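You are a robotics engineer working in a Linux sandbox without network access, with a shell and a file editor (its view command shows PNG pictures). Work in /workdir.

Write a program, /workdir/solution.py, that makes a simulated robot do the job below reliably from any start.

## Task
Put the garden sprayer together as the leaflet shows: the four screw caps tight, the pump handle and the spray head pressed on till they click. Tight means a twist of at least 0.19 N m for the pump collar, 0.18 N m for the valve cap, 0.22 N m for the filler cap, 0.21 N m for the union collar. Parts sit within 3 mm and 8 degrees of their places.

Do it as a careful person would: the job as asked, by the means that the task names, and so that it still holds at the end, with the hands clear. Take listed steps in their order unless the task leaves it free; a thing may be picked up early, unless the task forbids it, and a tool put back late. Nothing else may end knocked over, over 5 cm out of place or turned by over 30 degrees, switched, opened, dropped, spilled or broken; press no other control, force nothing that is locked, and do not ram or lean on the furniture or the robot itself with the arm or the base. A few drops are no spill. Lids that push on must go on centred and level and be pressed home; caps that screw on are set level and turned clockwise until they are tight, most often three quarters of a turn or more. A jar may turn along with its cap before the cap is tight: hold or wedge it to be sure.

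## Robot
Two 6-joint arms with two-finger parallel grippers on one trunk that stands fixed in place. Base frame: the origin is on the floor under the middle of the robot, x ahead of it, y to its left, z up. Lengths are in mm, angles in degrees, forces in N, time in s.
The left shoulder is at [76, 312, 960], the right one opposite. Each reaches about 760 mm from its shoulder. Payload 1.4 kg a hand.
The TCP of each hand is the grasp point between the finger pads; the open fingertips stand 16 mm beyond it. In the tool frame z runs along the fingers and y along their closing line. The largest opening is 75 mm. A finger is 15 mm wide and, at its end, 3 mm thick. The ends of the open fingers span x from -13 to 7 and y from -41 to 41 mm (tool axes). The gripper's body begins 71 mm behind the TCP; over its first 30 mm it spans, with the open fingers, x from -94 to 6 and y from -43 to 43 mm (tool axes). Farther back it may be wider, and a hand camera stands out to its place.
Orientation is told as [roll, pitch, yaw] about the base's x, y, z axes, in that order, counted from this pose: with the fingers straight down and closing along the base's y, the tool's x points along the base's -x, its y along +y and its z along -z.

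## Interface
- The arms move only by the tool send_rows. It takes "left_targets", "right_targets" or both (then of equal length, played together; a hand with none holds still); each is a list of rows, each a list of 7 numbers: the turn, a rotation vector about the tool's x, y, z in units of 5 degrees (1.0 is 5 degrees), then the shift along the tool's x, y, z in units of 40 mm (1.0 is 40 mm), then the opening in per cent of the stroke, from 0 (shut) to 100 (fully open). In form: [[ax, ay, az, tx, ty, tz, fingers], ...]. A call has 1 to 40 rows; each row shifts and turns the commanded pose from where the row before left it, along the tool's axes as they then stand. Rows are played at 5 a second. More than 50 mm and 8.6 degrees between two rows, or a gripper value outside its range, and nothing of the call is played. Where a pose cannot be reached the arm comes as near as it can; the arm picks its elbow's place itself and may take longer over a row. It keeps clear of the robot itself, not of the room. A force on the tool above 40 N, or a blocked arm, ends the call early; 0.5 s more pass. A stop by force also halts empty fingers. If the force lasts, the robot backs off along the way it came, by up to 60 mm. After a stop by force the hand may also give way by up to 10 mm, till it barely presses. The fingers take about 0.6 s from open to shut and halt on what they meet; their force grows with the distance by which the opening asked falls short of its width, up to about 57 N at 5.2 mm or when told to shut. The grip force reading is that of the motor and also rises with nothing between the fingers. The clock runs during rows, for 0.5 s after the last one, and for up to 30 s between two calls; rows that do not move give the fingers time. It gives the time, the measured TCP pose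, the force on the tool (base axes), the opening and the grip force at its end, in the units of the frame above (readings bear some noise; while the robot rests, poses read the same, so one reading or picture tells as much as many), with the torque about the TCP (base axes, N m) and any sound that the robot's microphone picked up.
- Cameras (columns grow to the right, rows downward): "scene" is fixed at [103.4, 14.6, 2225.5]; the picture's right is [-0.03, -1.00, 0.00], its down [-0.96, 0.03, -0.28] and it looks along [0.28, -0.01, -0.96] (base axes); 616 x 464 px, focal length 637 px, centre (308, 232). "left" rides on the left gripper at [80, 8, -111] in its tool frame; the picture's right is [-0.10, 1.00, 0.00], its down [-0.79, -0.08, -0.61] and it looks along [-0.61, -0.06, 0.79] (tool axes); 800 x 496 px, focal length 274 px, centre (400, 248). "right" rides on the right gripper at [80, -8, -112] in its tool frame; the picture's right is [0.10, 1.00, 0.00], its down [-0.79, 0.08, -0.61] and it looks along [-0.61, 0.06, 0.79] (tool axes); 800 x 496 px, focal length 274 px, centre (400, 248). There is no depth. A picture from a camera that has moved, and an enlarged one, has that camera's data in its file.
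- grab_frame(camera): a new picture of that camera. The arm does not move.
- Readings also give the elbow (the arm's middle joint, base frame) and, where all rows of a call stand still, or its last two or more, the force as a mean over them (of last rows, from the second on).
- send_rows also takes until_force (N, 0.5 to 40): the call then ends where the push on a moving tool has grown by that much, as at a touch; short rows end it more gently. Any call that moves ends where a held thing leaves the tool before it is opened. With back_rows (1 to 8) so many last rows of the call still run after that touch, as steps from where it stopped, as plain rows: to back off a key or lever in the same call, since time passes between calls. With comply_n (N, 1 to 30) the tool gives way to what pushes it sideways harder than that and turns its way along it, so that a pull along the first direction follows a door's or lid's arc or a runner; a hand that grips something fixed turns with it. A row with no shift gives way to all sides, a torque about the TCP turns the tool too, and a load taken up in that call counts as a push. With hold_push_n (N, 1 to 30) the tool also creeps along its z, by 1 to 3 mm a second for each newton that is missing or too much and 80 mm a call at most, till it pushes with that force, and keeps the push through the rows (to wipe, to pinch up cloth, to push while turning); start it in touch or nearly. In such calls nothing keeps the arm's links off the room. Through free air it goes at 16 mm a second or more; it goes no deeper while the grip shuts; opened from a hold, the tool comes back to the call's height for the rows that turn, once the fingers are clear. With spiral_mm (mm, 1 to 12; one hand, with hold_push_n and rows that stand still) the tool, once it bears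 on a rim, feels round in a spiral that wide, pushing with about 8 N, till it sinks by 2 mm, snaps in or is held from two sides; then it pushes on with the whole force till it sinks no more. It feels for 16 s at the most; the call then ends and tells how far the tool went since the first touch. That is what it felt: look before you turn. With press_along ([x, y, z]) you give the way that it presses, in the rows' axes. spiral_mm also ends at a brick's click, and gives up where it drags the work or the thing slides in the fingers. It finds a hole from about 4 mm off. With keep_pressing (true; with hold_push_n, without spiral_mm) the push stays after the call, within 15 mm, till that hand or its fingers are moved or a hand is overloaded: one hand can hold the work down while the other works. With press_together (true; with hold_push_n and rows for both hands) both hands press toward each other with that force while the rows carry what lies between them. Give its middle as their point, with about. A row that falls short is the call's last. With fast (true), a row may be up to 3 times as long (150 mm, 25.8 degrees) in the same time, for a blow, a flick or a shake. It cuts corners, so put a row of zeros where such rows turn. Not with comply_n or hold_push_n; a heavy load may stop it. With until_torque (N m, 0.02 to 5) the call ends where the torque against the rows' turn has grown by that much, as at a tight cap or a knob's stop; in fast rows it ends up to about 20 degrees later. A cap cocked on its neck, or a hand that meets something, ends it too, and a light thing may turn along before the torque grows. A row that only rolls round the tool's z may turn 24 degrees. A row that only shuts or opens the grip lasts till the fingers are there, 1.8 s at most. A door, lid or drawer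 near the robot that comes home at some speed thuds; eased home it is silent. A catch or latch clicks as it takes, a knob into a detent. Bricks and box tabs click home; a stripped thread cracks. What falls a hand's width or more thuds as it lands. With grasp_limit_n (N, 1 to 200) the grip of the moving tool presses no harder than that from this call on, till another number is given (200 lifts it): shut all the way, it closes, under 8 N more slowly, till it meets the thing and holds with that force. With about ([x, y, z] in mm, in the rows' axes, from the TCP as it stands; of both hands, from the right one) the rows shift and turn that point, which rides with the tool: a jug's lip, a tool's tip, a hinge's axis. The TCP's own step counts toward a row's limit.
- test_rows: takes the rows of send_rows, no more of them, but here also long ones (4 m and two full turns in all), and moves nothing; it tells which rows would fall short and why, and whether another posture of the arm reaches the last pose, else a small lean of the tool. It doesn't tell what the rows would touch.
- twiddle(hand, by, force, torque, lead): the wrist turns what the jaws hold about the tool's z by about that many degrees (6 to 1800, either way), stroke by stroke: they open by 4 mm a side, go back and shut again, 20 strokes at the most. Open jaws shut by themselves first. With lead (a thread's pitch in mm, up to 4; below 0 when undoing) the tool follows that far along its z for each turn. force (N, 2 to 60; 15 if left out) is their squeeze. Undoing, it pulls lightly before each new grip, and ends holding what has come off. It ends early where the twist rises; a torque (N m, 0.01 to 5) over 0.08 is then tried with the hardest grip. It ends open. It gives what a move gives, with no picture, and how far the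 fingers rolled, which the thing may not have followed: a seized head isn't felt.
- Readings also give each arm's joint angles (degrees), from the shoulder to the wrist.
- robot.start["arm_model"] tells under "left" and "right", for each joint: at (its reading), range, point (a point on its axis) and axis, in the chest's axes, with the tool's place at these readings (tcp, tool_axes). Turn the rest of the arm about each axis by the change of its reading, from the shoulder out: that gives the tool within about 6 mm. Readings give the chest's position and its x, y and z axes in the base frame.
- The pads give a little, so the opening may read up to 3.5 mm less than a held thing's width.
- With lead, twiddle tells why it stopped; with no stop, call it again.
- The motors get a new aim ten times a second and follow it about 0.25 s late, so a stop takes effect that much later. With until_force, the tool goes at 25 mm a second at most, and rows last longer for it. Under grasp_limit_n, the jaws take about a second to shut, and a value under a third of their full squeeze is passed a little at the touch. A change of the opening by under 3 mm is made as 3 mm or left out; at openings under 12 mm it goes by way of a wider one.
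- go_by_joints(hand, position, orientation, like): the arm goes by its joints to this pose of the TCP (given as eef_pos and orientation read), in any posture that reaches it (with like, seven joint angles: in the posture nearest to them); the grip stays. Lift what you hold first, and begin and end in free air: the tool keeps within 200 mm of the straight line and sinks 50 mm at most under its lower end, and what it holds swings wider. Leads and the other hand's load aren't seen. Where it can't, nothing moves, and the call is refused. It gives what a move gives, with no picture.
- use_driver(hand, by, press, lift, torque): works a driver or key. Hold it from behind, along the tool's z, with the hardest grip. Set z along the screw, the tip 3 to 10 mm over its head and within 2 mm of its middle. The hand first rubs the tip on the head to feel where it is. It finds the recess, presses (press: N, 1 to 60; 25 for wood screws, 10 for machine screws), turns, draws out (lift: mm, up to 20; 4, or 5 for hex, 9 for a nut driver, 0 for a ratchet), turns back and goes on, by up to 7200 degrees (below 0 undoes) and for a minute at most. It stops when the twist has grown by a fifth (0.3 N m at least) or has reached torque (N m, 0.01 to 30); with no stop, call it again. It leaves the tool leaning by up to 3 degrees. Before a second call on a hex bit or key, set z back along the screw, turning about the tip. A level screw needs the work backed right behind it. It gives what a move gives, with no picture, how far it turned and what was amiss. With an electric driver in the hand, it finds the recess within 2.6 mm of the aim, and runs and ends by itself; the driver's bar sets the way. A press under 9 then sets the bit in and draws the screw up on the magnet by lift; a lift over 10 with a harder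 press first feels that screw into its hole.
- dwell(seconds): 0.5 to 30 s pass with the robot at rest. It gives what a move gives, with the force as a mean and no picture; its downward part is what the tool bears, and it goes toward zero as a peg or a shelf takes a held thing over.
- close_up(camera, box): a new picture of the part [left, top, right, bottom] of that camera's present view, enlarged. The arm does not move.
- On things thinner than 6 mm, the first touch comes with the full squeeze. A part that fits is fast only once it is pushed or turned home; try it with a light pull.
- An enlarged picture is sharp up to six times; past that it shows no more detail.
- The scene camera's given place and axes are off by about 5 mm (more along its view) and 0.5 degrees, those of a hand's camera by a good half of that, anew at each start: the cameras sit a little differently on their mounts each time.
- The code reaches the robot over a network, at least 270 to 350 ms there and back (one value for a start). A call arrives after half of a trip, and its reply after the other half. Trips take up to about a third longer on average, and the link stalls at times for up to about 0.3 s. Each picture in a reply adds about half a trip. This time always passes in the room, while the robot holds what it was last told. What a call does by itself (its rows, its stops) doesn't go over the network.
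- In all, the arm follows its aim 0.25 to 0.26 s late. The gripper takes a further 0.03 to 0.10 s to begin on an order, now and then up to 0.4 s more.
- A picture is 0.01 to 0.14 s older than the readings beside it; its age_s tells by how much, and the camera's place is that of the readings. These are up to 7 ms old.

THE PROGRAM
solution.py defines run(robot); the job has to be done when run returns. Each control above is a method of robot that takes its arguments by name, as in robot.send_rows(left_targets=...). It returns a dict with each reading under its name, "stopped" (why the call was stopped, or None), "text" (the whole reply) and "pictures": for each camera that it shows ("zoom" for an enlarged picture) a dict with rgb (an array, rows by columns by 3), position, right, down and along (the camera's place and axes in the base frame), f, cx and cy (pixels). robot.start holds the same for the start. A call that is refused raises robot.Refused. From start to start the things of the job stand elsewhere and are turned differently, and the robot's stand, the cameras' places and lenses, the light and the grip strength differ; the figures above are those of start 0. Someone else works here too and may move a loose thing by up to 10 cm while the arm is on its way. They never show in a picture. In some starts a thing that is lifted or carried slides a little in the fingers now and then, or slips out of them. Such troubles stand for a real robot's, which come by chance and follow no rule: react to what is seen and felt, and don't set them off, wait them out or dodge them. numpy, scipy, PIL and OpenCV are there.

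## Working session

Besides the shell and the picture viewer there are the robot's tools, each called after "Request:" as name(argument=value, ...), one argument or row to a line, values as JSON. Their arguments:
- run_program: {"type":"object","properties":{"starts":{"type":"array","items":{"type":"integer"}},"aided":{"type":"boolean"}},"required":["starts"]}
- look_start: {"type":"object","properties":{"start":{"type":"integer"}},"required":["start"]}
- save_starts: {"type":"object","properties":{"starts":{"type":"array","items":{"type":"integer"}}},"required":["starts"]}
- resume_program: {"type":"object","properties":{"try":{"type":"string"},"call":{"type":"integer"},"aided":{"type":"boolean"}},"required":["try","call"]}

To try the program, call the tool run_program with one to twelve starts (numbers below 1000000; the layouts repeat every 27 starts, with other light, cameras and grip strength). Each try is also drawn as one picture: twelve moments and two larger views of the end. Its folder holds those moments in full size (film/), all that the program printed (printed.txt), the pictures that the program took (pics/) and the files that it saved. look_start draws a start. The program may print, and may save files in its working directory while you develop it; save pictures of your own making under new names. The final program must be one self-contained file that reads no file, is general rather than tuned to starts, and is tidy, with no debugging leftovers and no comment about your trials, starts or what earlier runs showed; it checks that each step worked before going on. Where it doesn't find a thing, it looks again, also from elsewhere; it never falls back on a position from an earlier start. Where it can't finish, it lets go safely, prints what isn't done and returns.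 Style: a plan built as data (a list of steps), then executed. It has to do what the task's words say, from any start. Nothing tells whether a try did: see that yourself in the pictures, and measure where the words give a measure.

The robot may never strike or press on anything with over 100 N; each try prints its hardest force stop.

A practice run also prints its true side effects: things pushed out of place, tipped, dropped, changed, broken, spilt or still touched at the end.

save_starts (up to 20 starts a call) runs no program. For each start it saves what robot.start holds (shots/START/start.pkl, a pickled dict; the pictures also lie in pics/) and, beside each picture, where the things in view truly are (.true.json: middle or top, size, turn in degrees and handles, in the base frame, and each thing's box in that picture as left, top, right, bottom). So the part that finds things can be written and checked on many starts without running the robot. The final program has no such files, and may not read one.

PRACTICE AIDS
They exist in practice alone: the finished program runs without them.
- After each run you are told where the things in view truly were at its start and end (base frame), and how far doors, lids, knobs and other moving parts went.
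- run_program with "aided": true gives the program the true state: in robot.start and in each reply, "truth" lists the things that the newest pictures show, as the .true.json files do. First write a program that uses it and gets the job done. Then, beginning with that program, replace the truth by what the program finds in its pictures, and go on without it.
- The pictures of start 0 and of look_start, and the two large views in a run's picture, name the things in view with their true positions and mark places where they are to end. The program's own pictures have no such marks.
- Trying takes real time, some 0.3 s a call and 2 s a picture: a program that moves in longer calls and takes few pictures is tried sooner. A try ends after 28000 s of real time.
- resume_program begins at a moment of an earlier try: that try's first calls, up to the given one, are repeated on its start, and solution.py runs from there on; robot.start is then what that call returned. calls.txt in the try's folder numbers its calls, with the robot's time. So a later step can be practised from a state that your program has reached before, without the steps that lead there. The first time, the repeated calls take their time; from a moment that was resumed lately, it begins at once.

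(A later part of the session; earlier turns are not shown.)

```bash
cd /workdir; cat src/g_arm.py
```

```text
from f_shapes import *
from hooks import log, draw, S  #D

# --------------------------------------------------------------------------------------
# One arm: its readings, its rows and its camera
# --------------------------------------------------------------------------------------


class Trouble(Exception):
    """A step did not go as it should."""


class Impasse(Trouble):
    """A trouble that trying the step again would not mend."""


def camera_pose(picture):
    axes = np.column_stack([picture["right"], picture["down"], picture["along"]])
    return pose(picture["position"], Rotation.from_matrix(axes).as_matrix())


class Arm:
    """Poses given to an arm and told by it are true ones, in the bench's frame.

    Friction keeps each motor short of its aim by a band, on the side that it came from, the
    load adds a lag, and the link trails the motor by the gear's play. The arm keeps track of
    all three, and aims beyond the posture that is wanted.
    """

    BANDS = np.array([0.04, 0.11, 0.09, 0.66, 0.51, 0.50])
    BANDS_PER_LEAN = np.array([0, 0.0043, 0, 0, 0, 0])
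    PLAY = np.array([0.12, 0.06, 0.02, 0.01, 0.075, 0.045])
    # Degrees for each N m by which the motors yield, and by which the links bend beyond them.
    GIVE = np.array([0.11, 0.105, 0.145, 4.65, 4.65, 4.65])
    FLEX = np.array([0.04, 0.045, 0.07, 0.24, 0.24, 0.1])
    MOST_GIVE = 19.0

    def __init__(self, robot, side, bench):
        self.robot, self.side = robot, side
        start = robot.start
        self.chain = Chain(start["arm_model"][side], np.array(start["chest position"], float))
        self.read(start)
        self.angles = self.motors
        self.first_picture = start["pictures"][side]
        self.mount = inv(self.told) @ camera_pose(self.first_picture)
        self.calibration = Calibration(self.chain, self.mount, bench)
        self.aim, self.lag, self.unsure = self.angles.copy(), np.zeros(6), 9.0
        self.asked, self.adrift = STROKE, True
        self.load, self.in_hand, self.grasp, self.least_opening, self.way_out = None, np.eye(4), None, 0.0, None
        self.nudge = np.eye(4)

    def read(self, reply):
        def mine(name):
            return np.array(reply[f"{self.side}_{name}"], float)
        turn = Rotation.from_euler("xyz", mine("orientation"), degrees=True).as_matrix()
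        self.told = pose(mine("eef_pos"), turn @ TOOL_DOWN)
        self.motors = self.chain.angles(self.told)
        self.opening = float(mine("gripper_width"))
        self.joint_readings = mine("joint angles").tolist()
        self.force, self.moment = mine("contact_force"), mine("moment")
        self.sound = str(reply.get("heard", ""))

    # ---- where it is

    def tools(self, angles):
        return self.nudge @ self.calibration.camera(angles) @ inv(self.mount)

    @property
    def tool(self):
        return self.tools(self.angles)

    @property
    def camera(self):
        return self.tool @ self.mount

    def postures(self, tools):
        """Angles for an array of tool poses, and how far each is from the arm's limits."""
        flanges = inv(self.nudge) @ np.asarray(tools) @ self.mount @ inv(self.calibration.mount())
        return self.calibration.postures(flanges)

    def posture(self, tool):
        return self.postures(tool[None])[0][0]

    def trail(self, origin):
        """Lets the links follow the motors from where they were."""
        self.angles = np.clip(origin, self.motors - self.PLAY, self.motors + self.PLAY)
        if self.load:
            self.load.pose = self.tool @ self.in_hand

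    def locate(self, camera):
        """Takes the camera's pose as seen, for the moves near the present posture."""
        self.nudge = camera @ inv(self.calibration.camera(self.angles))
        if self.load:
            self.load.pose = self.tool @ self.in_hand

    def take(self, part, grasp):
        """Takes note of a part that the fingers have shut on, and so have centred or squashed."""
        self.load, self.grasp, self.in_hand, part.state = part, grasp, inv(self.tool) @ part.pose, "held"
        self.in_hand[1, 3] -= apply(self.in_hand, grasp.point)[1]
        opening = min(self.opening, 0.5 * grasp.width) if part.soft else self.opening
        self.least_opening = opening - min(0.5 * opening, 8.0)
        if part.soft:
            line = self.in_hand[1, :3]
            part.solids[0].place = pose(rotation=np.eye(3) - (1 - (opening + 0.5) / grasp.width) * np.outer(line, line))

    def unload(self):
        self.load.solids[0].place = np.eye(4)
        self.load.lose()
        self.load = None

    def hold(self, place):
        """Takes the load's pose as seen."""
        self.load.pose, self.in_hand = place, inv(self.tool) @ place

    def link_balls(self, angles):
        """Balls that fill the links, for an array of postures."""
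        joints = self.chain.frames(angles + self.calibration.values[:6])[0]
        joints = apply(self.calibration.stand(), joints)
        balls = [np.concatenate([joints[:, link] + share * (joints[:, link + 1] - joints[:, link]),
                                 np.full((len(joints), 1), radius)], 1)
                 for link, shares, radius in ((1, (0.3, 0.55, 0.8), 55), (2, np.linspace(0, 1, 7), 46), (3, (0.5,), 42))
                 for share in shares]
        return np.stack(balls, 1)

    def balls(self, angles, opening, doubt=0.0):
        """Balls that fill the hand and the links, for an array of postures."""
        hand, tools = hand_balls(opening), self.tools(angles)
        hand[:, 3] += doubt * np.clip(-hand[:, 2], 0, 100)
        centres = hand[:, :3] @ np.swapaxes(tools[:, :3, :3], 1, 2) + tools[:, None, :3, 3]
        hands = np.concatenate([centres, np.broadcast_to(hand[:, 3:], centres.shape[:2] + (1,))], 2)
        return np.concatenate([hands, self.link_balls(angles)], 1)

    def blinds(self, angles=None, opening=None):
        """The hand and the links, as things that hide others."""
        angles = self.angles if angles is None else angles
        links = self.link_balls(angles[None])[0, :, :3]
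        tubes = [Lathe([(0, -35), (38, -35), (38, length + 35), (0, length + 35)], axis_pose(a, b - a))
                 for a, b in ((links[0], links[3]), (links[3], links[9]), (links[9], links[10]))
                 for length in [np.linalg.norm(b - a)]]
        solids = hand_solids(self.opening if opening is None else opening)
        return [Thing("hand", solids, self.tools(angles), crisp=False), Thing("links", tubes, crisp=False)]

    # ---- moving

    def bands(self, angles):
        return self.BANDS + self.BANDS_PER_LEAN * max(angles[1], 0)

    def aims(self, postures, openings):
        """Aims that take the joints through the postures, with the fingers' openings.

        Also tells in which sense each joint moves last, and from where.
        """
        aims, widths, now, sense, origin = [self.aim], [], self.angles, np.zeros(6), self.angles
        for wanted, opening in zip(postures, openings):
            aim = aims[-1]
            if wanted is not None:
                moved = np.abs(wanted - now) > 0.02 + 0.15 * self.BANDS
                origin = np.where(moved & (np.sign(wanted - now) != sense), now, origin)
                sense, now = np.where(moved, np.sign(wanted - now), sense), np.where(moved, wanted, now)
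                aim = now + self.lag + (self.bands(now) + self.PLAY) * sense
            distance, turn = gap(*self.chain.tool(np.array([aims[-1], aim])))
            count = 1 + int(max(distance / 42, turn / 7.5))
            aims += list(np.linspace(aims[-1], aim, count + 1)[1:])
            widths += [opening] * count
        return np.array(aims), widths, sense, origin

    def play(self, postures, openings=None, touching=False, **options):
        """Moves through the postures; None holds still. Tells why it was stopped, if it was."""
        openings = [self.asked] * len(postures) if openings is None else openings
        aims, widths, sense, origin = self.aims(postures, openings)
        tools = self.chain.tool(aims)
        steps = np.linalg.inv(tools[:-1]) @ tools[1:]
        rows = np.column_stack([np.degrees(rotvec(steps[:, :3, :3])) / 5, steps[:, :3, 3] / 40,
                                100 * np.clip(np.array(widths) / STROKE, 0, 1)]).round(7)
        before = self.told
        for first in range(0, len(rows), 40):
            reply = self.robot.send_rows(**{self.side + "_targets": rows[first:first + 40].tolist()}, **options)
            self.read(reply)
            if self.load and ("snap" in self.sound or "click" in self.sound):
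                self.load.clicked = True
            halted = reply["stopped"] or ("out of reach" in reply["text"] and "out of reach")
            if halted:
                if self.load:
                    self.read(self.robot.dwell(seconds=1.0))
                break
        self.trail(origin)
        self.aim, self.asked = aims[-1], widths[-1]
        if halted:
            self.aim, self.adrift = self.motors + self.lag, True
        elif not touching and sense.any():
            self.learn_lag(sense, gap(before, self.told)[0])
        if self.load and self.opening < self.least_opening:
            name = self.load.name
            self.unload()
            raise Trouble(f"the {name} has slipped out of the fingers")
        return halted

    def learn_lag(self, sense, distance):
        """Each move ends with some scatter, so the lag is averaged over those at one place.

        A stop resets the robot's commanded pose; the next free move shows where that lies.
        """
        behind, bands = self.aim - self.motors - self.lag, self.bands(self.motors)
        surplus = behind - np.where(sense, bands * sense, np.clip(behind, -bands, bands))
        if self.adrift or np.abs(surplus).max() > 1.5:
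            self.aim, self.adrift = self.aim - surplus, True
            return
        self.unsure += 0.03 + (distance / 60) ** 2 + 4 * (np.abs(surplus).max() > 0.8)
        gain = self.unsure / (self.unsure + 1)
        self.lag, self.unsure = np.clip(self.lag + gain * surplus, -1.2, 1.2), gain

    def resync(self):
        """Sets the robot's commanded pose anew, to where the arm is."""
        turn = Rotation.from_matrix(self.told[:3, :3] @ TOOL_DOWN).as_euler("xyz", degrees=True)
        aim = self.motors
        try:
            self.read(self.robot.go_by_joints(hand=self.side, position=self.told[:3, 3].tolist(),
                                              orientation=turn.tolist(), like=self.joint_readings))
        except self.robot.Refused as refusal:
            log("resync refused", refusal)  #D
            return
        self.aim, self.lag, self.unsure, self.adrift = aim, np.zeros(6), 9.0, False

    def line(self, tool, pace, start=None):
        """Postures along the straight line to a tool pose, pace mm apart at the most."""
        start = self.tool if start is None else start
        distance, turn = gap(start, tool)
        count = 1 + int(max(distance / pace, turn / min(6.0, pace / 2)))
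        postures, slack = self.postures([blend(start, tool, (i + 1) / count) for i in range(count)])
        if slack.min() < -0.5:
            raise Trouble(f"the {self.side} arm can't reach that far")
        return list(postures)

    def slide(self, tool, pace=10.0, **options):
        return self.play(self.line(tool, pace) + [None], **options)

    def approach(self, tool, run_up, point=None, within=0.8, tries=4):
        """Comes to a pose by a run-up, again and again till a point of it is near enough.

        The joints' friction is then alike each time, and the same when the move goes on.
        """
        point = tool[:3, 3] if point is None else point
        for _ in range(tries):
            start = shifted(tool, run_up)
            self.play(self.line(start, 7.0) + self.line(tool, 3.5, start) + [None])
            miss = apply(self.tool @ inv(tool), point) - point
            log("   approach", miss, gap(self.tool, tool)[1], self.aim - self.motors)  #D
            if np.linalg.norm(miss * [1, 1, 0.5]) < within:
                return

    def upright_at(self, spot, height):
        """The tool pose that puts the held part upright over a spot, with its foot at a height."""
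        foot = self.load.pose[:3, 3]
        return shifted(turned(self.tool, swing(self.load.axis, UP), foot), [*spot[:2], height] - foot)

    def hover(self, spot, height):
        self.approach(self.upright_at(spot, height), 9 * UP, spot + UP * height, 0.7)

    def wiggle(self, tool, radius):
        """Moves round a pose in a spiral, and back to it."""
        turns = np.linspace(0, 4 * np.pi, 25)
        radii = radius * np.interp(turns, [0, 2 * np.pi, 3.6 * np.pi, 4 * np.pi], [0.3, 0.8, 1, 0])
        tools = [shifted(tool, [r * np.cos(a), r * np.sin(a), 0]) for r, a in zip(radii, turns)]
        self.play(list(self.postures(tools)[0]) + [None], touching=True)

    def swing_round(self, start, spot, first, last, pitch=0.0):
        """Postures that turn the tool clockwise round a spot, from one angle to another."""
        angles = np.linspace(first, last, 2 + int(abs(last - first) / 6))
        return list(self.postures([shifted(turned(start, -np.radians(a) * UP, spot), -UP * pitch * a / 360)
                                   for a in angles[1:]])[0])

    def twist(self, spot):
        """The torque, in N m, that the hand meets against a clockwise turn round a spot."""
        return self.moment[2] + np.cross(self.tool[:3, 3] - spot, self.force)[2] / 1000

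    def levers(self, point):
        """The joints' torques for each unit of force at a point of the hand, and of torque."""
        points, axes, told = self.chain.frames(self.motors)
        return np.hstack([np.cross(axes, apply(told @ inv(self.tool), point) - points) / 1000, axes])

    def torques(self):
        return self.levers(self.tool[:3, 3]) @ [*self.force, *self.moment]

    def press(self, most, lowest):
        """Pushes the held part down ever harder, till it clicks or is at the lowest height, and eases off."""
        start, steer, part = self.tool, np.zeros(6), self.load
        for force in np.arange(2, most + 1):
            if self.bear(start, steer, force, 0.3):
                return
            if part.clicked or part.pose[2, 3] < lowest or np.abs(self.aim - self.motors).max() > self.MOST_GIVE:
                break
        for force in min(force, self.force[2]) * np.array([0.65, 0.35, 0.1, 0]):
            if self.bear(start, steer, max(force, 0), 0.0):
                return

    def bear(self, start, steer, force, sink):
        """Loads the joints for a force straight down, and steers against lean and sideways push."""
        tool = pose([*start[:2, 3] + steer[:2], min(self.tool[2, 3], start[2, 3]) - sink], rot(steer[3:]) @ start[:3, :3])
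        torques = force * self.levers(self.load.pose[:3, 3])[:, 2]
        halted = self.play([self.posture(tool) - (self.GIVE + self.FLEX) * torques, None], touching=True)
        strained = self.motors + self.lag - self.GIVE * self.torques()
        if np.abs(self.aim - strained).max() > 12:
            log("AIM LOST", self.aim - strained)  #D
            self.aim, self.adrift, halted = strained, True, "the robot has set its commanded pose anew"
        self.angles = self.motors + self.FLEX * self.torques()
        self.load.pose = self.tool @ self.in_hand
        steer[:2] += 0.15 * (self.force[:2] - np.clip(self.force[:2], -1.5, 1.5))
        steer[3:] += 0.4 * twist_between(self.tool, start)[3:]
        log("  bear", force, self.load.pose[:3, 3], np.degrees(swing(self.load.axis, UP))[:2], self.force, self.aim - self.motors, self.load.clicked)  #D
        return halted or np.linalg.norm((self.tool - start)[:2, 3]) > 8

    def grip(self, opening, **options):
        return self.play([None] * 2, [opening] * 2, **options)

    # ---- looking

    def picture(self, frame):
        """A picture that is taken with the arm at rest."""
        for _ in range(4):
            reply = self.robot.close_up(camera=self.side, box=frame) if frame else self.robot.grab_frame(camera=self.side)
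            picture = reply["pictures"]["zoom" if frame else self.side]
            if gap(camera_pose(picture), self.told @ self.calibration.given_mount)[0] < 2.4:
                break
            log("  unsteady", gap(camera_pose(picture), self.told @ self.calibration.given_mount))  #D
            self.read(self.robot.dwell(seconds=0.5))
            self.trail(self.angles)
        return picture

    def frame(self, point, field):
        whole = View(self.first_picture, self.camera)
        middle, depth = whole.project(point)
        size = whole.size * np.clip(field * whole.f / depth / whole.size[1], 1 / 6, 1)
        corner = np.clip(middle - size / 2, 0, whole.size - size)
        return [int(v) for v in (*corner, *(corner + size))]

    def look(self, point=None, field=None, others=()):
        """A view: the whole picture, or one that shows field mm (its height) round a point."""
        picture = self.picture(None if point is None else self.frame(point, field))
        view = View(picture, self.camera, self.blinds() + list(others))
        for blind in view.blinds:
            eye = apply(inv(blind.pose), view.eye[None])
            blind.solids = [solid for solid in blind.solids if solid.distance(eye)[0] > 15]
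        return view
```

```bash
cd /workdir; cat src/h_cell.py
```

```text
from g_arm import *
from scipy.spatial.distance import cdist
from hooks import log, draw  #D

# --------------------------------------------------------------------------------------
# The workcell: both arms at the bench, the room that they have, and what they see
# --------------------------------------------------------------------------------------


def search(views, things, ways, members, others=(), count=4000):
    """Finds things from far off. The members (the views, or the things) move in the given ways."""
    random = np.random.default_rng(0)
    cameras_move = views[0] in members
    edges = [[Edges(view, thing, list(things) + list(others), 14 if cameras_move else 9)
              for thing in things if thing.crisp] for view in views]
    edges = [(view, group) for view, group in zip(views, edges) if sum(map(len, group))]
    centre = members[0].pose[:3, 3]
    guesses = random.normal(size=(count, ways.shape[1])) * 1.1
    for blur, keep, jitter in ((7, 60, 0.25), (3.5, 20, 0.1), (2, 2, 0)):
        moves = moves_of((-1 if cameras_move else 1) * guesses @ ways.T, centre)
        scores = sum(likeness(view, group, moves, blur) / len(edges) for view, group in edges)
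        best = guesses[np.argsort(0.002 * np.sum(guesses ** 2, 1) - scores)[:keep]]
        guesses = np.vstack([best] + [best + jitter * random.normal(size=best.shape) * random.random((keep, 1))
                                      for _ in range(1500 // keep)])
    move = moves_of(best[:1] @ ways.T, centre)[0]
    for member in members:
        member.pose = move @ member.pose


def settle_part(views, part, ways, others):
    """Fits a part from where it is expected and, if it may be far off, from where a search puts it."""
    moves = ways[:3] + np.cross(ways[3:].T, apply(part.pose, part.skin[::20])[:, None]).transpose(0, 2, 1)
    reach = 2.5 * np.linalg.norm(moves, ord=2, axis=(1, 2)).max()
    starts, found = [part.pose], []
    if reach > 4:
        search(views, [part], ways, [part], others, 3000)
        starts.append(part.pose)
    for part.pose in starts:
        fit = Fit(views, [part], [([part], ways * min(1.0, 4 / reach))], (min(reach, 3.5), 1.5), others)
        found.append((fit.support()[0] - 0.02 * len(found), part.pose))
    part.pose = max(found, key=lambda each: each[0])[1]


def find_bench(robot):
    """Where the tank stands in the base frame, from the scene camera."""
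    picture = robot.start["pictures"]["scene"]
    for _ in range(3):
        best = 0.0, None
        for x, y in ((x, y) for y in (-70, 60, -200, 190) for x in (540, 440, 640)):
            things = make_bench()
            view = View(picture, shifted(camera_pose(picture), [-x, -y, 0]))
            search([view], things, twists(view.eye, [40, 50, 0], 0), [view])
            fit = Fit([view], things, [([view], twists(view.eye, 10, 0.5))], (12, 6), step=4)
            best = max(best, (fit.support()[0], view), key=lambda found: found[0])
            if best[0] > 0.7:
                break
        if best[0] > 0.35:
            centre = np.array([0, 0, TANK_TOP])
            return (apply(camera_pose(picture) @ inv(best[1].pose), centre) - centre) * [1, 1, 0]
        picture = robot.grab_frame(camera="scene")["pictures"]["scene"]
    raise Trouble("the sprayer's bench isn't in sight")


class Cell:
    APART = 30.0

    def __init__(self, robot):
        origin = find_bench(robot)
        self.bench = make_bench()
        self.surroundings = make_surroundings(origin)
        self.parts = {name: Part(name) for name in OUTLINES}
        self.arms = [Arm(robot, side, origin) for side in ("left", "right")]
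        self.unseen = Thing("unseen", [block((-260, 200), (-480, 480), (TABLE, 905))], crisp=False)
        self.random, self.wary, self.knocks = np.random.default_rng(1), True, 0

    def other(self, arm):
        return self.arms[arm is self.arms[0]]

    def things(self, *without):
        return self.bench + [p for p in self.parts.values() if p.state != "lost" and p not in without]

    # ---- room to move

    def clearance(self, arm, postures, opening=None, load=None, without=(), alone=False, enough=25.0, doubt=0.0):
        """The room that an arm has in each of the postures, with a load (part, pose in the hand)."""
        postures = np.atleast_2d(postures)
        balls = arm.balls(postures, arm.opening if opening is None else opening, doubt)
        if load:
            skin = apply(load[1], load[0].skin[::1 + len(load[0].skin) // 150])
            tools = arm.tools(postures)
            skin = skin @ np.swapaxes(tools[:, :3, :3], 1, 2) + tools[:, None, :3, 3]
            balls = np.concatenate([np.pad(skin, ((0, 0), (0, 0), (0, 1))), balls], 1)
            without = (*without, load[0])
        centres, radii = balls[..., :3].reshape(-1, 3), balls[..., 3].ravel()
        room = radii + enough
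        unseen = [self.unseen] * self.wary
        for thing in self.things(*without) + unseen:
            room = np.minimum(room, thing.distance(centres, radii + enough))
        hand = np.tile(np.arange(balls.shape[1]) < balls.shape[1] - 11, len(balls))
        room[hand] = np.minimum(room[hand], self.surroundings.distance(centres[hand], radii[hand] + enough))
        room = room - radii
        if not alone:
            other = self.other(arm)
            theirs = other.balls(other.angles[None], other.opening)[0]
            near = np.nonzero(cdist(centres, theirs[-60:, :3]).min(1) < 190)[0]
            apart = (cdist(centres[near], theirs[:, :3]) - theirs[:, 3]).min(1) - radii[near]
            room[near] = np.minimum(room[near], apart - self.APART)
        return room.reshape(len(postures), -1).min(1)

    def between(self, arm, a, b, pace):
        """Postures from a to b along a straight line of the joints, pace mm apart at the most."""
        tools = arm.chain.tool(np.linspace(a, b, 9))
        length = sum(max(distance, 3 * turn) for distance, turn in map(gap, tools, tools[1:]))
        return np.linspace(a, b, 2 + int(length / pace))[1:]

    def route(self, arm, goal, margin):
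        """Corners of a way through free air to a posture, or None."""
        load = (arm.load, arm.in_hand) if arm.load else None
        ends = np.array([arm.angles, goal])
        at_ends = self.clearance(arm, ends, load=load, enough=margin + 1)

        def free(a, b):
            way = self.between(arm, a, b, 12.0)
            away = np.abs(way[:, None] - ends).max(2)
            needed = np.minimum(margin, np.min(at_ends - 1 + 0.8 * away, axis=1))
            return all((self.clearance(arm, way[i::3], load=load, enough=margin + 1) >= needed[i::3]).all()
                       for i in range(min(3, len(way))))

        if free(*ends):
            return [goal]
        trees = [[[ends[0]]], [[goal]]]
        low, high = arm.chain.limits[:, 0] + 6, arm.chain.limits[:, 1] - 6
        low[2] = 12
        for attempt in range(400):
            grown, facing = trees[attempt % 2], trees[1 - attempt % 2]
            stem = grown[self.random.integers(len(grown))] if attempt > 20 else grown[0]
            shift = self.random.normal(size=3) * 40 + UP * self.random.uniform(0, 120)
            tip = arm.posture(shifted(arm.tools(stem[-1]), shift))
            tip += self.random.random() * (ends[1 - attempt % 2] - tip) * 0.4 * (attempt % 4 > 1)
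            tip = np.clip(tip + self.random.normal(size=6) * min(attempt, 60) / 4, low, high)
            if not free(stem[-1], tip):
                continue
            grown.append(stem + [tip])
            for branch in sorted(facing, key=lambda way: np.abs(way[-1] - tip).max())[:2]:
                if free(tip, branch[-1]):
                    corners = (grown[-1] + branch[::-1])[::-1 if attempt % 2 else 1]
                    for i in range(len(corners) - 2, 0, -1):
                        if free(corners[i - 1], corners[i + 1]):
                            del corners[i]
                    return corners[1:]
        return None

    def travel(self, arm, tool, margin=15.0, opening=None):
        """Moves an arm through free air to a pose; the fingers go to the opening at its end."""
        arm.nudge = np.eye(4)
        for _ in range(3):
            if arm.adrift:
                arm.resync()
            corners = self.route(arm, arm.posture(tool), margin)
            if corners is None:
                raise Trouble(f"the {arm.side} arm has no free way")
            postures = []
            for a, b in zip([arm.angles] + corners, corners):
                count = len(self.between(arm, a, b, 18.0 if arm.load else 26.0)) + 1
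                shares = (1 - np.cos(np.linspace(0, np.pi, count + 1)[1:])) / 2
                postures += list(a + shares[:, None] * (b - a)) + [b]
            openings = [arm.asked] * (len(postures) - 1) + [arm.asked if opening is None else opening] * 2
            stopped = arm.play(postures + [None], openings)
            log("travel", arm.side, len(corners), len(postures), np.round(gap(arm.tool, tool), 2), stopped)  #D
            if not stopped and gap(arm.tool, tool)[0] < 10:
                return
            if "force on the tool" in str(stopped):
                self.knocks += 1
                break
        raise Trouble(f"the {arm.side} arm doesn't get where it should")

    def park(self, arm):
        """Takes an arm out of the way, to above its own base."""
        home = np.array([15.0 if arm.side == "left" else -15.0, -5, 100, 60, 0, 0])
        if np.abs(arm.angles - home).max() > 10:
            self.travel(arm, arm.tools(home))

    # ---- seeing

    def viewpoint(self, arm, target, cost, room=25.0, keep_off=None, sights=None, raised=0.42):
        """A tool pose from which the arm's camera sees the target, with the least cost.

        The cost is a function of the directions of sight, the distances and the postures.
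        """
        count, random = 3000, self.random
        bearing, dip = random.uniform(-np.pi, np.pi, count), np.radians(random.uniform(5, 85, count))
        sight = np.column_stack([np.cos(dip) * np.cos(bearing), np.cos(dip) * np.sin(bearing), -np.sin(dip)])
        side = np.column_stack([-np.sin(bearing), np.cos(bearing), 0 * dip])
        cameras = np.stack([side, np.cross(sight, side), sight], -1)
        cameras = (cameras @ rot(np.outer(random.uniform(-0.9, 0.9, count), UP))
                   @ rot(np.column_stack([random.uniform(-0.12, 0.12, count) - raised, random.uniform(-0.3, 0.3, count), 0 * dip])))
        distance = random.uniform(220, 400, count)
        tools = np.tile(np.eye(4), (count, 1, 1))
        tools[:, :3, :3], tools[:, :3, 3] = cameras, target - sight * distance[:, None]
        tools = tools @ inv(arm.mount)
        postures, slack = arm.postures(tools)
        costs = cost(sight, distance, postures) + np.abs(postures - arm.angles).max(1) / 300
        sights = np.array([target]) if sights is None else sights
        hiding = self.things() + self.other(arm).blinds() if keep_off is None else keep_off[1]
        best = 0.0, None
        for batch in np.array_split([i for i in np.argsort(costs) if slack[i] > 8][:400], 20):
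            if not len(batch):
                break
            for i in batch[self.clearance(arm, postures[batch], alone=keep_off is not None, enough=room + 1) > room]:
                if keep_off and self.nearest(arm, postures[i], keep_off[0]) < room + self.APART:
                    continue
                eye = (tools[i] @ arm.mount)[:3, 3]
                near = sights + (12 if keep_off is None else 2) * unit(eye - sights)
                seen = 1 - np.any([thing.hides(eye, near) for thing in hiding], axis=0).mean()
                best = max(best, (seen - costs[i] / 4 + 100, tools[i]), key=lambda found: found[0])
                if best[0] >= 101 - costs[i] / 4:
                    return best[1]
        if best[1] is None:
            raise Trouble(f"the {arm.side} arm has no place to look from")
        return best[1]

    def nearest(self, arm, posture, balls):
        mine = arm.balls(posture[None], arm.opening)[0]
        return (cdist(mine[:, :3], balls[:, :3]) - balls[:, 3] - mine[:, 3:]).min()

    def landmarks(self):
        return self.bench + [p for p in self.parts.values() if p.state == "fitted" and p.known]

    def fit(self, views, freedoms, reaches, sought=()):
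        """Fits to the landmarks, which have some play, and to the sought things."""
        marks = [thing for thing in self.landmarks() if thing not in sought]
        poses = [thing.pose for thing in marks]
        plays = [([t for t in self.bench if t.name not in ("tank", "necks")], twists(UP * BOARD, [0.7, 0.7, 0], [0, 0, 0.3]))]
        plays += [([part], part.play()) for part in marks[len(self.bench):]]
        shown = marks + list(sought)
        fit = Fit(views, shown, freedoms + plays, reaches, [t for t in self.things() if t not in shown])
        for thing, before in zip(marks, poses):
            thing.pose = before
        return fit

    def orient(self, arm):
        """Finds where an arm is by a whole picture, if that shows enough of the bench."""
        view = arm.look(others=self.other(arm).blinds())
        ways, expected = arm.calibration.doubt(arm.angles), view.pose
        fit = self.fit([view], [([view], ways)], (8, 3, 1.5))
        if fit.support()[0] < 0.55 and fit.support()[1] > 60:
            view.pose = expected
            ways = np.hstack([ways, twists(view.eye, 5, 0.7)])
            search([view], self.bench, ways, [view])
            fit = self.fit([view], [([view], arm.calibration.doubt(arm.angles) * 2)], (6, 3, 1.5))
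        if fit.support()[0] < 0.45 and fit.support()[1] > 200:
            fit = self.find_moved_bench(arm, view) or fit
        log("  orient", arm.side, fit.support(), gap(expected, view.pose), "tank", fit.support(self.bench[0]), fit.support(self.bench[1]))  #D
        draw(fit)  #D
        if fit.support()[0] > 0.45:
            arm.calibration.learn(arm.angles, view.pose, fit.knowledge(view))
            arm.locate(view.pose)

    def find_moved_bench(self, arm, view):
        """Looks in a view for the board having slid on the table. Tells the fit if it has."""
        expected = view.pose = arm.calibration.camera(arm.angles)
        slides, ways = twists(0 * UP, [40, 40, 0], [0, 0, 6]), arm.calibration.doubt(arm.angles)
        search([view], self.bench, slides, [view], count=12000)
        self.fit([view], [([view], np.hstack([slides / 8, ways]))], (8, 4))
        fit = self.fit([view], [([view], ways * 2)], (3, 1.5))
        move = expected @ inv(view.pose)
        move = pose(move[:3, 3] * [1, 1, 0], rot(rotvec(move[:3, :3]) * UP))
        log("  BENCH?", fit.support(), move[:3, 3], gap(move, np.eye(4)))  #D
        if fit.support()[0] < 0.6 or fit.support()[1] < 200:
            return None
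        if np.linalg.norm(move[:3, 3]) > 10:
            print("The board has moved.")
            for each in self.arms:
                each.calibration.follow(move)
                each.locate(each.calibration.camera(each.angles))
            for thing in [self.surroundings] + [p for p in self.parts.values() if apply(p.pose, p.skin)[:, 2].min() < BOARD - 5]:
                thing.pose = inv(move) @ thing.pose
        return fit

    def observe(self, shots, sought):
        """Takes pictures and finds the cameras in them, then each sought part, then all at once.

        A shot is an arm, a point and the field round it; a sought part comes with its ways.
        """
        arms = [arm for arm, _, _ in shots]
        views = [arm.look(point, field, self.other(arm).blinds()) for arm, point, field in shots]
        cameras = [([view] + [arm.load] * bool(arm.load), twists(view.eye, 0.7, 0.15)) for arm, view in zip(arms, views)]
        self.fit(views, cameras, (2.5, 1.2))
        for part, ways in sought:
            settle_part(views, part, ways, self.things(part))
        fit = self.fit(views, cameras + [([part], ways) for part, ways in sought], (1.2, 0.8), [p for p, _ in sought])
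        for arm, view in zip(arms, views):
            place = arm.load and arm.load.pose
            arm.locate(view.pose)
            if arm.load:
                arm.hold(place)
        draw(fit)  #D
        return fit

    def calibrate(self, arm):
        """Finds the camera on the hand by the fingers, and the arm at the bench by a few views."""
        middle, seen, views = np.array([20.0, 0, 830]), [], []
        for attempt in range(9):
            def cost(sight, distance, postures):
                novelty = sum(np.exp(-np.sum((postures - old)[:, 3:] ** 2, 1) / 2500) for old in seen)
                return novelty + np.abs(sight[:, 2] + 0.75) + np.abs(distance - 330) / 300 + np.maximum(0.4 - sight[:, 0], 0)
            room = 25 if seen else 45
            self.travel(arm, self.viewpoint(arm, middle, cost, room), room - 5, STROKE)
            if not arm.calibration.mount_sights:
                self.find_fingers(arm)
            view = arm.look(middle, 420, self.other(arm).blinds())
            ways = arm.calibration.doubt(arm.angles)
            search([view], self.bench, ways, [view])
            Fit([view], self.bench, [([view], ways / 2)], (8, 4))
            fit = Fit([view], self.bench, [([view], ways)], (2, 1.2))
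            log("calibrate", arm.side, fit.support(), np.round(gap(view.pose, arm.camera), 2))  #D
            draw(fit)  #D
            if fit.support()[0] > 0.5:
                arm.calibration.learn(arm.angles, view.pose, fit.knowledge(view))
                seen.append(arm.angles)
                views.append(view)
            if len(seen) >= 3 and arm.calibration.mount_sights:
                log(arm.calibration.values)  #D
                return views
        raise Trouble(f"the {arm.side} hand's camera doesn't find the bench")

    def scan(self, arm, target, field, earlier):
        """A view of a place on the bench, from elsewhere than the earlier views."""
        def cost(sight, distance, postures):
            sameness = sum(np.exp(12 * (sight @ unit(target - view.eye) - 1)) for view in earlier)
            return sameness / 1.5 + np.abs(sight[:, 2] + 0.82) + np.abs(distance - 290) / 300
        self.travel(arm, self.viewpoint(arm, target, cost, raised=0.25), opening=STROKE)
        self.orient(arm)
        return arm.look(target, field, self.other(arm).blinds())

    def find_fingers(self, arm):
        view = arm.look(apply(arm.tool, [0, 0, -15]), 110)
        view.blinds, fingers = [], finger_outline(arm.opening)
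        for shift in [np.zeros(3), *(4 * self.random.normal(size=(20, 3)))]:
            view.pose = shifted(arm.calibration.given_mount, shift)
            fit = Fit([view], [fingers], [([view], twists(view.eye, 3.0, 0.3))], (7, 3, 1.5, 0.8), step=3)
            log("fingers", fit.support(), view.eye - arm.calibration.given_mount[:3, 3])  #D
            if fit.support()[0] > 0.85:
                knowledge, scatter = fit.knowledge(view), np.array([0.7] * 3 + [0.005] * 3) ** 2
                arm.calibration.learn_mount(view.pose, np.linalg.solve(np.eye(6) + knowledge * scatter, knowledge))
                arm.mount = view.pose
                return
```

```bash
cd /workdir; cat src/i_find.py
```

```text
from h_cell import *

# --------------------------------------------------------------------------------------
# Finding the loose parts
# --------------------------------------------------------------------------------------

# Middle and spread of each colour, as the logarithms of red to green, blue to green and
# brightness, counted from those of the board.
TINTS = {
    "blue": ((-0.63, 1.0, -0.8), (0.35, 0.4, 9)), "green": ((-0.98, -0.4, -0.8), (0.35, 0.4, 9)),
    "red": ((1.2, 0.13, -0.7), (0.45, 0.2, 9)), "orange": ((0.6, -0.33, 0), (0.24, 0.28, 9)),
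    "yellow": ((0.03, -0.8, 0), (0.15, 0.32, 0.7)), "brass": ((0.2, -0.75, -0.6), (0.22, 0.33, 1.0)),
    "black": ((-0.16, 0.28, -1.8), (0.2, 0.18, 0.75)), "white": ((-0.15, 0.2, 0.55), (0.12, 0.14, 0.6)),
    "grey": ((-0.13, 0.21, -0.35), (0.12, 0.12, 0.5)), "steel": ((-0.13, 0.2, -0.3), (0.16, 0.18, 1.1)),
}


def shades(colours):
    logs = np.log(colours + 8)
    return np.stack([logs[..., 0] - logs[..., 1], logs[..., 2] - logs[..., 1], logs.mean(-1)], -1)


def tinted(shade, colour):
    middle, spread = TINTS[colour]
    return np.minimum(1.5 * np.exp(-0.5 * np.sum(((shade - middle) / spread) ** 2, -1)), 1).astype(np.float32)


def oddness(shade, usual):
    return 1 - np.exp(-0.5 * np.sum(((shade - usual) / (0.12, 0.12, 0.35)) ** 2, -1))


def glitter(view):
    """How far each pixel lies among edges of all directions, as on bright wire."""
    corners = cv2.cornerMinEigenVal(np.log(view.smooth(0.8).mean(2) + 25), 9)
    return corners / (corners + 0.004)


class Ground:
    """The bench's top as a grid of cells."""

    PITCH = 3.0

    def __init__(self, bench):
        xs, ys = np.arange(-243, 240, self.PITCH), np.arange(-480, 481, self.PITCH)
        self.shape = len(xs), len(ys)
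        self.points = np.stack(np.meshgrid(xs, ys, [TABLE], indexing="ij"), -1).reshape(-1, 3)
        for level in (BOARD, 771.0, 779.5, 785.0, TANK_TOP - 0.5):
            below = self.points * [1, 1, 0] + UP * (level - 0.5)
            self.points[np.any([thing.distance(below, 1.0) < 0 for thing in bench], axis=0), 2] = level
        above = self.points + 4 * UP
        self.open = np.all([thing.distance(above, 3.0) > 2 for thing in bench], axis=0)

    def blur(self, values, sigma):
        grid = np.asarray(values, np.float32).reshape(*self.shape, -1)
        return cv2.GaussianBlur(grid, (0, 0), sigma / self.PITCH).reshape(np.shape(values))

    def near(self, spot, radius):
        return np.linalg.norm(self.points[:, :2] - spot[:2], axis=1) < radius

    def under(self, part, margin):
        """The cells on which a part lies."""
        cells = self.near(part.centre, part.size + margin)
        cells[cells] = cdist(self.points[cells, :2], apply(part.pose, part.skin)[:, :2]).min(1) < margin
        return cells


class Survey:
    """What some views show of the ground, and the parts that lie on it."""

    def __init__(self, ground, things):
        self.ground, self.things, self.views, self.boards = ground, things, [], []
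        self.cover = np.zeros(len(ground.points))
        self.tints = {colour: np.zeros(len(ground.points)) for colour in TINTS}

    def add(self, view):
        ground = self.ground
        points = ground.points + 4 * UP
        seen = ground.open & view.sees(points, self.things)
        pixels = view.project(points)[0]
        shade = shades(sample(view.smooth(0.8), pixels))
        board = seen & (ground.points[:, 2] == BOARD)
        if board.sum() > 300:
            self.boards.append(np.median(shade[board], 0))
        elif self.boards:
            self.boards.append(self.boards[-1])
        else:
            return
        shade -= self.boards[-1]
        odd = np.zeros(len(points))
        for level in np.unique(ground.points[seen, 2]):
            cells = seen & (ground.points[:, 2] == level)
            usual = np.median(shade[cells], 0)
            for sigma in (60, 25):
                alike = cells * (1 - oddness(shade, usual))
                usual = ground.blur(shade * alike[:, None], sigma) / (ground.blur(alike, sigma)[:, None] + 1e-6)
            odd += cells * oddness(shade, usual)
        sight = view.eye - points
        weight = seen * np.minimum(view.f / np.linalg.norm(sight, axis=1) / 1.3, 1) * np.minimum(unit(sight)[:, 2] / 0.6, 1)
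        self.cover += weight
        for colour, total in self.tints.items():
            cue = sample(glitter(view), view.project(points + 4 * UP)[0]) if colour == "steel" else odd
            total += weight * cue * tinted(shade, colour)
        view.forget()
        self.views.append(view)

    def spots(self, part, taken, count):
        """The places that look most like the part's colour and size."""
        sigma = max(5.0, part.size / 3.5)
        signs = self.tints[COLOURS[part.name]] / (self.cover + 0.3) * ~taken
        left, spots = self.ground.blur(signs, sigma) * self.ground.open, []
        least = max(0.3 * left.max(), 0.03)
        while len(spots) < count and left.max() > least:
            spot = self.ground.points[np.argmax(left)].copy()
            for _ in range(3):
                cells = self.ground.near(spot, part.size + 5)
                spot[:2] = np.average(self.ground.points[cells, :2], 0, signs[cells] ** 2 + 1e-9)
            left[self.ground.near(self.ground.points[np.argmax(left)], 1.2 * part.size + 8)] = 0
            spots.append(spot)
        return spots

    def closely(self, part, point):
        """Whether two of the views are close ones of a part at a point."""
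        return sum(view.shows(view.project(point)[0]) and view.f / np.linalg.norm(view.eye - point)
                   > 0.7 * view.size[1] / (3 * part.size + 70) for view in self.views) > 1

    def views_of(self, part, spot, middle):
        """The sharpest views of a spot, cut round a middle; they heed the edges beside the part's colour."""
        around = spot + np.array([[0, 0, 10], [8, 0, 8], [-8, 0, 8], [0, 8, 8], [0, -8, 8], [0, 0, 20]])
        worth = [view.sees(around, self.things).mean() * view.f / np.linalg.norm(view.eye - spot) for view in self.views]
        views, colour = [], COLOURS[part.name]
        for i in [i for i in np.argsort(worth)[::-1][:4] if worth[i] > 0.5]:
            view = self.views[i].cut(middle, 1.7 * part.size + 25)
            shade = shades(view.smooth(0.8))
            view.tint = tinted(shade - self.boards[i], colour)
            if colour == "steel":
                view.tint = cv2.blur(view.tint, (7, 7)) * glitter(view) ** 2
            elif colour in ("white", "grey"):
                usual = cv2.medianBlur(cv2.resize(view.rgb, (48, 48), interpolation=cv2.INTER_AREA), 21)
                usual = shades(cv2.resize(usual, tuple(view.size)).astype(np.float32))
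                view.tint *= np.sqrt(oddness(shade, usual))
            view.tint = cv2.blur(cv2.morphologyEx(view.tint, cv2.MORPH_CLOSE, np.ones((5, 5))), (3, 3))
            view.heed = 0.15 + cv2.blur(cv2.dilate(view.tint, np.ones((9, 9))), (5, 5))
            views.append(view)
        return views

    def filling(self, part, spot, views, rest, uneven):
        """Poses near a way of resting at a spot in which the part lies best within its colour."""
        random, count = np.random.default_rng(0), 2500
        points = part.outposts - part.middle
        lean = uneven * 0.3 * random.normal(size=(count, 3)) * [1, 1, 0] * (random.random((count, 1)) < 0.7)
        turns = rot(lean) @ rot(np.outer(random.uniform(0, 2 * np.pi, count), UP)) @ rest
        middles = spot + (3 + part.size / 4) * random.normal(size=(count, 3)) * [1, 1, 0]
        middles[:, 2] = (random.choice(self.ground.points[self.ground.near(spot, part.size), 2], count)
                         - (turns[:, 2] @ points.T).min(1))
        for keep, jitter in ((120, 1.0), (40, 0.5), (40, 0.0)):
            placed = points @ np.swapaxes(turns, 1, 2) + middles[:, None]
            scores = sum(np.mean(np.where(view.shows(pixels), sample(view.tint, pixels), 0.4), 1)
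                         for view in views for pixels in [view.project(placed)[0]])
            best = np.argsort(-scores)[:keep]
            if jitter:
                best, noise = np.repeat(best, 1600 // keep), jitter * random.normal(size=(2, 1600 // keep * keep, 3))
                turns = rot(noise[0] * [0.07 * uneven, 0.07 * uneven, 0.1]) @ turns[best]
                middles = middles[best] + noise[1] * [2, 2, 1.5 * uneven]
        return [(scores[i] / len(views), pose(middles[i] - turns[i] @ part.middle, turns[i])) for i in best]

    def guesses(self, part, spot, views, uneven):
        """The likeliest poses, unlike each other, in which the part can rest near a spot."""
        def unlike(found, count, apart):
            kept, used = [], 2 if part.round else slice(3)
            for score, place in sorted(found, key=lambda f: -f[0]):
                if all(np.linalg.norm(place[:3, used] - other[:3, used]) > apart for _, other in kept):
                    kept.append((score, place))
            return kept[:count]

        span = np.arange(-2, 3) * 1.5
        shifts = np.array([pose([x, y, z]) for x in span for y in span for z in span[1:4]])
        found = []
        for rest in part.rests:
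            for filled, place in unlike(self.filling(part, spot, views, rest, uneven), 4, 0.2):
                lying = part.round and abs(place[2, 2]) < 0.6
                for part.pose in [place] + ([turned(place, np.pi * UP, apply(place, part.middle))] if lying else []):
                    edges = [Edges(view, part, (), 5, 60) for view in views]
                    scores = sum(likeness(e.view, [e], shifts, 2.5) for e in edges if len(e)) + np.zeros(len(shifts))
                    found.append((filled + 2 * scores.max() / len(views), shifts[np.argmax(scores)] @ part.pose))
        return [place for _, place in unlike(found, 5, 0.3)]

    def judge(self, part, place, views, rough):
        """Fits a part from a pose near its own, and weighs what the views show of it."""
        part.pose, eyes = place, [view.pose for view in views]
        Fit(views, [part], [([part], twists(part.centre, 2, 6 if rough else 3))], (4, 2), self.things, 5)
        cameras = [([view], twists(view.eye, 0.4, 0.05)) for view in views]
        fit = Fit(views, [part], [([part], twists(part.centre, 1.5, 2))] + cameras, (1.5,), self.things, 5)
        skin, colours = apply(part.pose, part.outposts), [np.zeros(1)]
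        for view, before in zip(views, eyes):
            colours.append(sample(view.tint, view.project(skin)[0])[view.sees(skin, self.things)])
            view.pose = before
        colour = max(float(np.concatenate(colours).mean()), 0.4 * (part.pale and part.near_home()))
        evidence = sum(np.sum((g.hits - part.crispness + 0.1) * g.telling * g.depth / g.view.f) for g in fit.groups)
        sharp = [unit(part.centre - view.eye) for view in views if fit.support(view=view)[1] > 15
                 and part.size * view.f / np.linalg.norm(part.centre - view.eye) > 21]
        parallax = max((angle_between(a, b) for a in sharp for b in sharp), default=0)
        return Finding(part, part.pose, evidence * colour ** 2, fit.support()[0] - part.crispness, colour, parallax)

    def either_way(self, part, place, views, rough):
        """The finding for a pose or, as a cap looks much the same end for end, for the reversed one."""
        finding = self.judge(part, place, views, rough)
        if finding.surplus < -0.1 or part.reversible or not part.round:
            return finding
        return max(finding, self.judge(part, part.reversed(finding.pose), views, True), key=lambda found: found.evidence)

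    def findings(self, part, expected, spots):
        """What speaks for the part being in the expected poses or, failing that, at the spots."""
        findings = []
        for place in expected:
            middle, top = apply(place, part.middle), apply(place, part.outposts)[:, 2].max()
            views = self.views_of(part, np.array([*middle[:2], top - 8]), middle)
            findings += [self.either_way(part, place, views, True)] if views else []
        for spot in spots:
            if any(finding.sure for finding in findings):
                break
            views = self.views_of(part, spot, spot + UP * part.size / 2)
            uneven = np.ptp(self.ground.points[self.ground.near(spot, part.size + 4), 2]) > 1
            for place in self.guesses(part, spot, views, uneven) if views else ():
                findings.append(self.either_way(part, place, views, uneven))
        return findings


class Finding(namedtuple("Finding", "part pose evidence surplus colour parallax")):
    """A pose that a part may have. The surplus is the share of its outline seen beyond what is needed."""

    @property
    def fair(self):
        least_colour = np.interp(self.surplus, [0.2, 0.4], [0.33, 0.18])
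        return self.surplus > 0.06 and self.colour > least_colour and self.evidence > 0 and self.parallax > 12

    @property
    def sure(self):
        return self.surplus > 0.26 and self.colour > 0.45 and self.parallax > 20


class Finder:
    """Looks for the lost parts with the hands' cameras."""

    def __init__(self, cell):
        self.cell, self.ground = cell, Ground(cell.bench)

    def lost(self):
        return [part for part in self.cell.parts.values() if part.state == "lost"]

    def search(self, wanted, views=()):
        """While parts are missing, the arms keep well above the bench."""
        before = {part: part.centre for part in wanted if part.placed}
        for arm in self.cell.arms:
            self.cell.park(arm)
        self.cell.wary = True
        try:
            self.look_for(wanted, views)
        finally:
            self.cell.wary = False
        for part, centre in before.items():
            part.trusted = np.linalg.norm(part.centre - centre) < 3

    def expected(self, part):
        """Where a part was last, and where it may have been put."""
        places = [part.pose] * part.placed + [pose(STANDS[name]) for name in STANDS if name == part.name]
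        return places + [pose(part.home[:3, 3], rot(swing(part.axis, UP)) @ part.pose[:3, :3])] * bool(part.placed and part.near_home())

    def look_for(self, wanted, views):
        """Looks first where the wanted parts were last, then round there, then all over the bench."""
        cell, ground = self.cell, self.ground
        survey, inspected = Survey(ground, cell.things()), []
        for view in views:
            survey.add(view)
        last = {part: self.expected(part) for part in self.lost()}
        for part in (part for part in wanted if part.placed):
            spot = ground.points[np.argmin(np.linalg.norm((ground.points - part.centre)[:, :2], axis=1))]
            self.inspect(survey, part, apply(part.home, UP * part.height) if part.near_home() else spot + UP * min(part.size / 2, 15))
        self.accept(survey, last, 0, inspected)
        x, y, _ = ground.points.T
        bench = (x < 185) & (np.abs(y) < 410)
        around = np.any([ground.near(part.centre, 135) if part.placed else bench for part in wanted], axis=0)
        for region, cover in ((around, 1.3), (bench, 1.3), (ground.open, 2.6)):
            if all(part.state != "lost" for part in wanted):
                return
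            self.sweep(survey, region * np.maximum(cover - survey.cover, 0), cover)
            self.accept(survey, last, 3, inspected)
            for part in wanted * 3:
                spots = survey.spots(part, self.taken(inspected, part), 1) if part.state == "lost" else []
                for spot in spots:
                    self.inspect(survey, part, spot + UP * min(part.size / 2, 15))
                    inspected.append((part, spot))
                    self.accept(survey, last, 0, inspected)

    def scan(self, survey, target, field, earlier, across=False):
        """Takes a view with the nearer arm, or with the one across the bench."""
        arm = self.cell.arms[int((target[1] < 0) != across)]
        for arm in (arm, self.cell.other(arm)):
            try:
                return survey.add(self.cell.scan(arm, target, field, earlier))
            except Trouble as trouble:
                log("scan", trouble)  #D
                self.cell.park(arm)

    def sweep(self, survey, need, cover):
        """Takes views of the ground where it has been seen least."""
        need = need * self.ground.open
        for _ in range(10):
            lack = self.ground.blur(np.minimum(need, np.maximum(cover - survey.cover, 0)), 35)
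            target = self.ground.points[np.argmax(lack * self.ground.open)]
            if lack.max() < 0.12:
                return
            log("sweep", target, lack.max())  #D
            earlier = [view for view in survey.views if view.sees(target[None] + 9 * UP, survey.things)[0]]
            self.scan(survey, target + 12 * UP, 320, earlier)
            need = need * np.where(self.ground.near(target, 70), 0.4, 1)

    def inspect(self, survey, part, target):
        """Takes two close views of a place; near the bench's middle, one with each arm."""
        log("inspect", part.name, target)  #D
        first = len(survey.views)
        for across in (False, abs(target[1]) < 100):
            self.scan(survey, target, 3 * part.size + 70, survey.views[first:], across)

    def taken(self, inspected=(), part=None):
        """The cells on which known parts lie, or where a part has been looked for in vain."""
        cells = [self.ground.under(p, 7) for p in self.cell.parts.values() if p.state == "loose"]
        cells += [self.ground.near(spot, part.size + 8) for p, spot in inspected if p is part]
        return np.any(cells + [~self.ground.open], axis=0)

    def accept(self, survey, last, count, inspected):
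        """Takes the best findings for true, while they are sure or have been seen from near."""
        while True:
            findings, taken, before = [], self.taken(), len(self.lost())
            for part in self.lost():
                place = part.pose
                spots = [spot for p, spot in inspected[-1:] if COLOURS[p.name] == COLOURS[part.name]]
                findings += survey.findings(part, last[part], spots + survey.spots(part, taken, count))
                part.pose = place
            claimed = []
            for finding in sorted(findings, key=lambda f: -f.evidence):
                part, centre = finding.part, apply(finding.pose, finding.part.middle)
                rivals = [other for other in claimed if other[0] is part or np.linalg.norm(other[1] - centre) < 15]
                claimed += [] if rivals else [(part, centre)]
                closely = survey.closely(part, centre)
                if not rivals: log("  finding", part.name, centre, angle_between(finding.pose[:3, 2], UP), np.array(finding[2:]), closely)  #D
                if not rivals and (finding.sure or finding.fair and closely) and not self.clashes(part, finding.pose):
                    part.pose, part.state, part.placed = self.settled(part, finding.pose), "loose", True
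                    survey.things.append(part)
            if len(self.lost()) in (0, before):
                return

    def clashes(self, part, place):
        """Whether a part in this pose would lie deep inside another, in the leaflet's prop or under the table."""
        skin = apply(place, part.skin)
        others = [other for other in self.cell.parts.values() if other.state == "loose"]
        others += [thing for thing in self.cell.bench if thing.name == "prop"]
        return skin[:, 2].min() < TABLE - 4 or any(np.mean(other.distance(skin, 3.0) < 1.5) > 0.3 for other in others)

    def settled(self, part, place):
        """A pose as found, made to lie on the ground where that is level."""
        part.pose = place
        if part.reversible and part.axis[2] < 0:
            part.pose = part.reversed(place)
        levels = self.ground.points[self.ground.under(part, 3), 2]
        if len(levels) and np.ptp(levels) < 1 and part.round:
            for rest in part.rests:
                wanted = unit(part.axis * [1, 1, 0]) * np.sqrt(max(1 - rest[2, 2] ** 2, 0)) + UP * rest[2, 2]
                laid = part.laid(rot(swing(part.axis, wanted)) @ part.pose[:3, :3], np.array([*part.centre[:2], levels[0]]))
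                if angle_between(part.axis, wanted) < 7 and abs(apply(laid, part.middle)[2] - part.centre[2]) < 3:
                    return laid
        return part.pose
```

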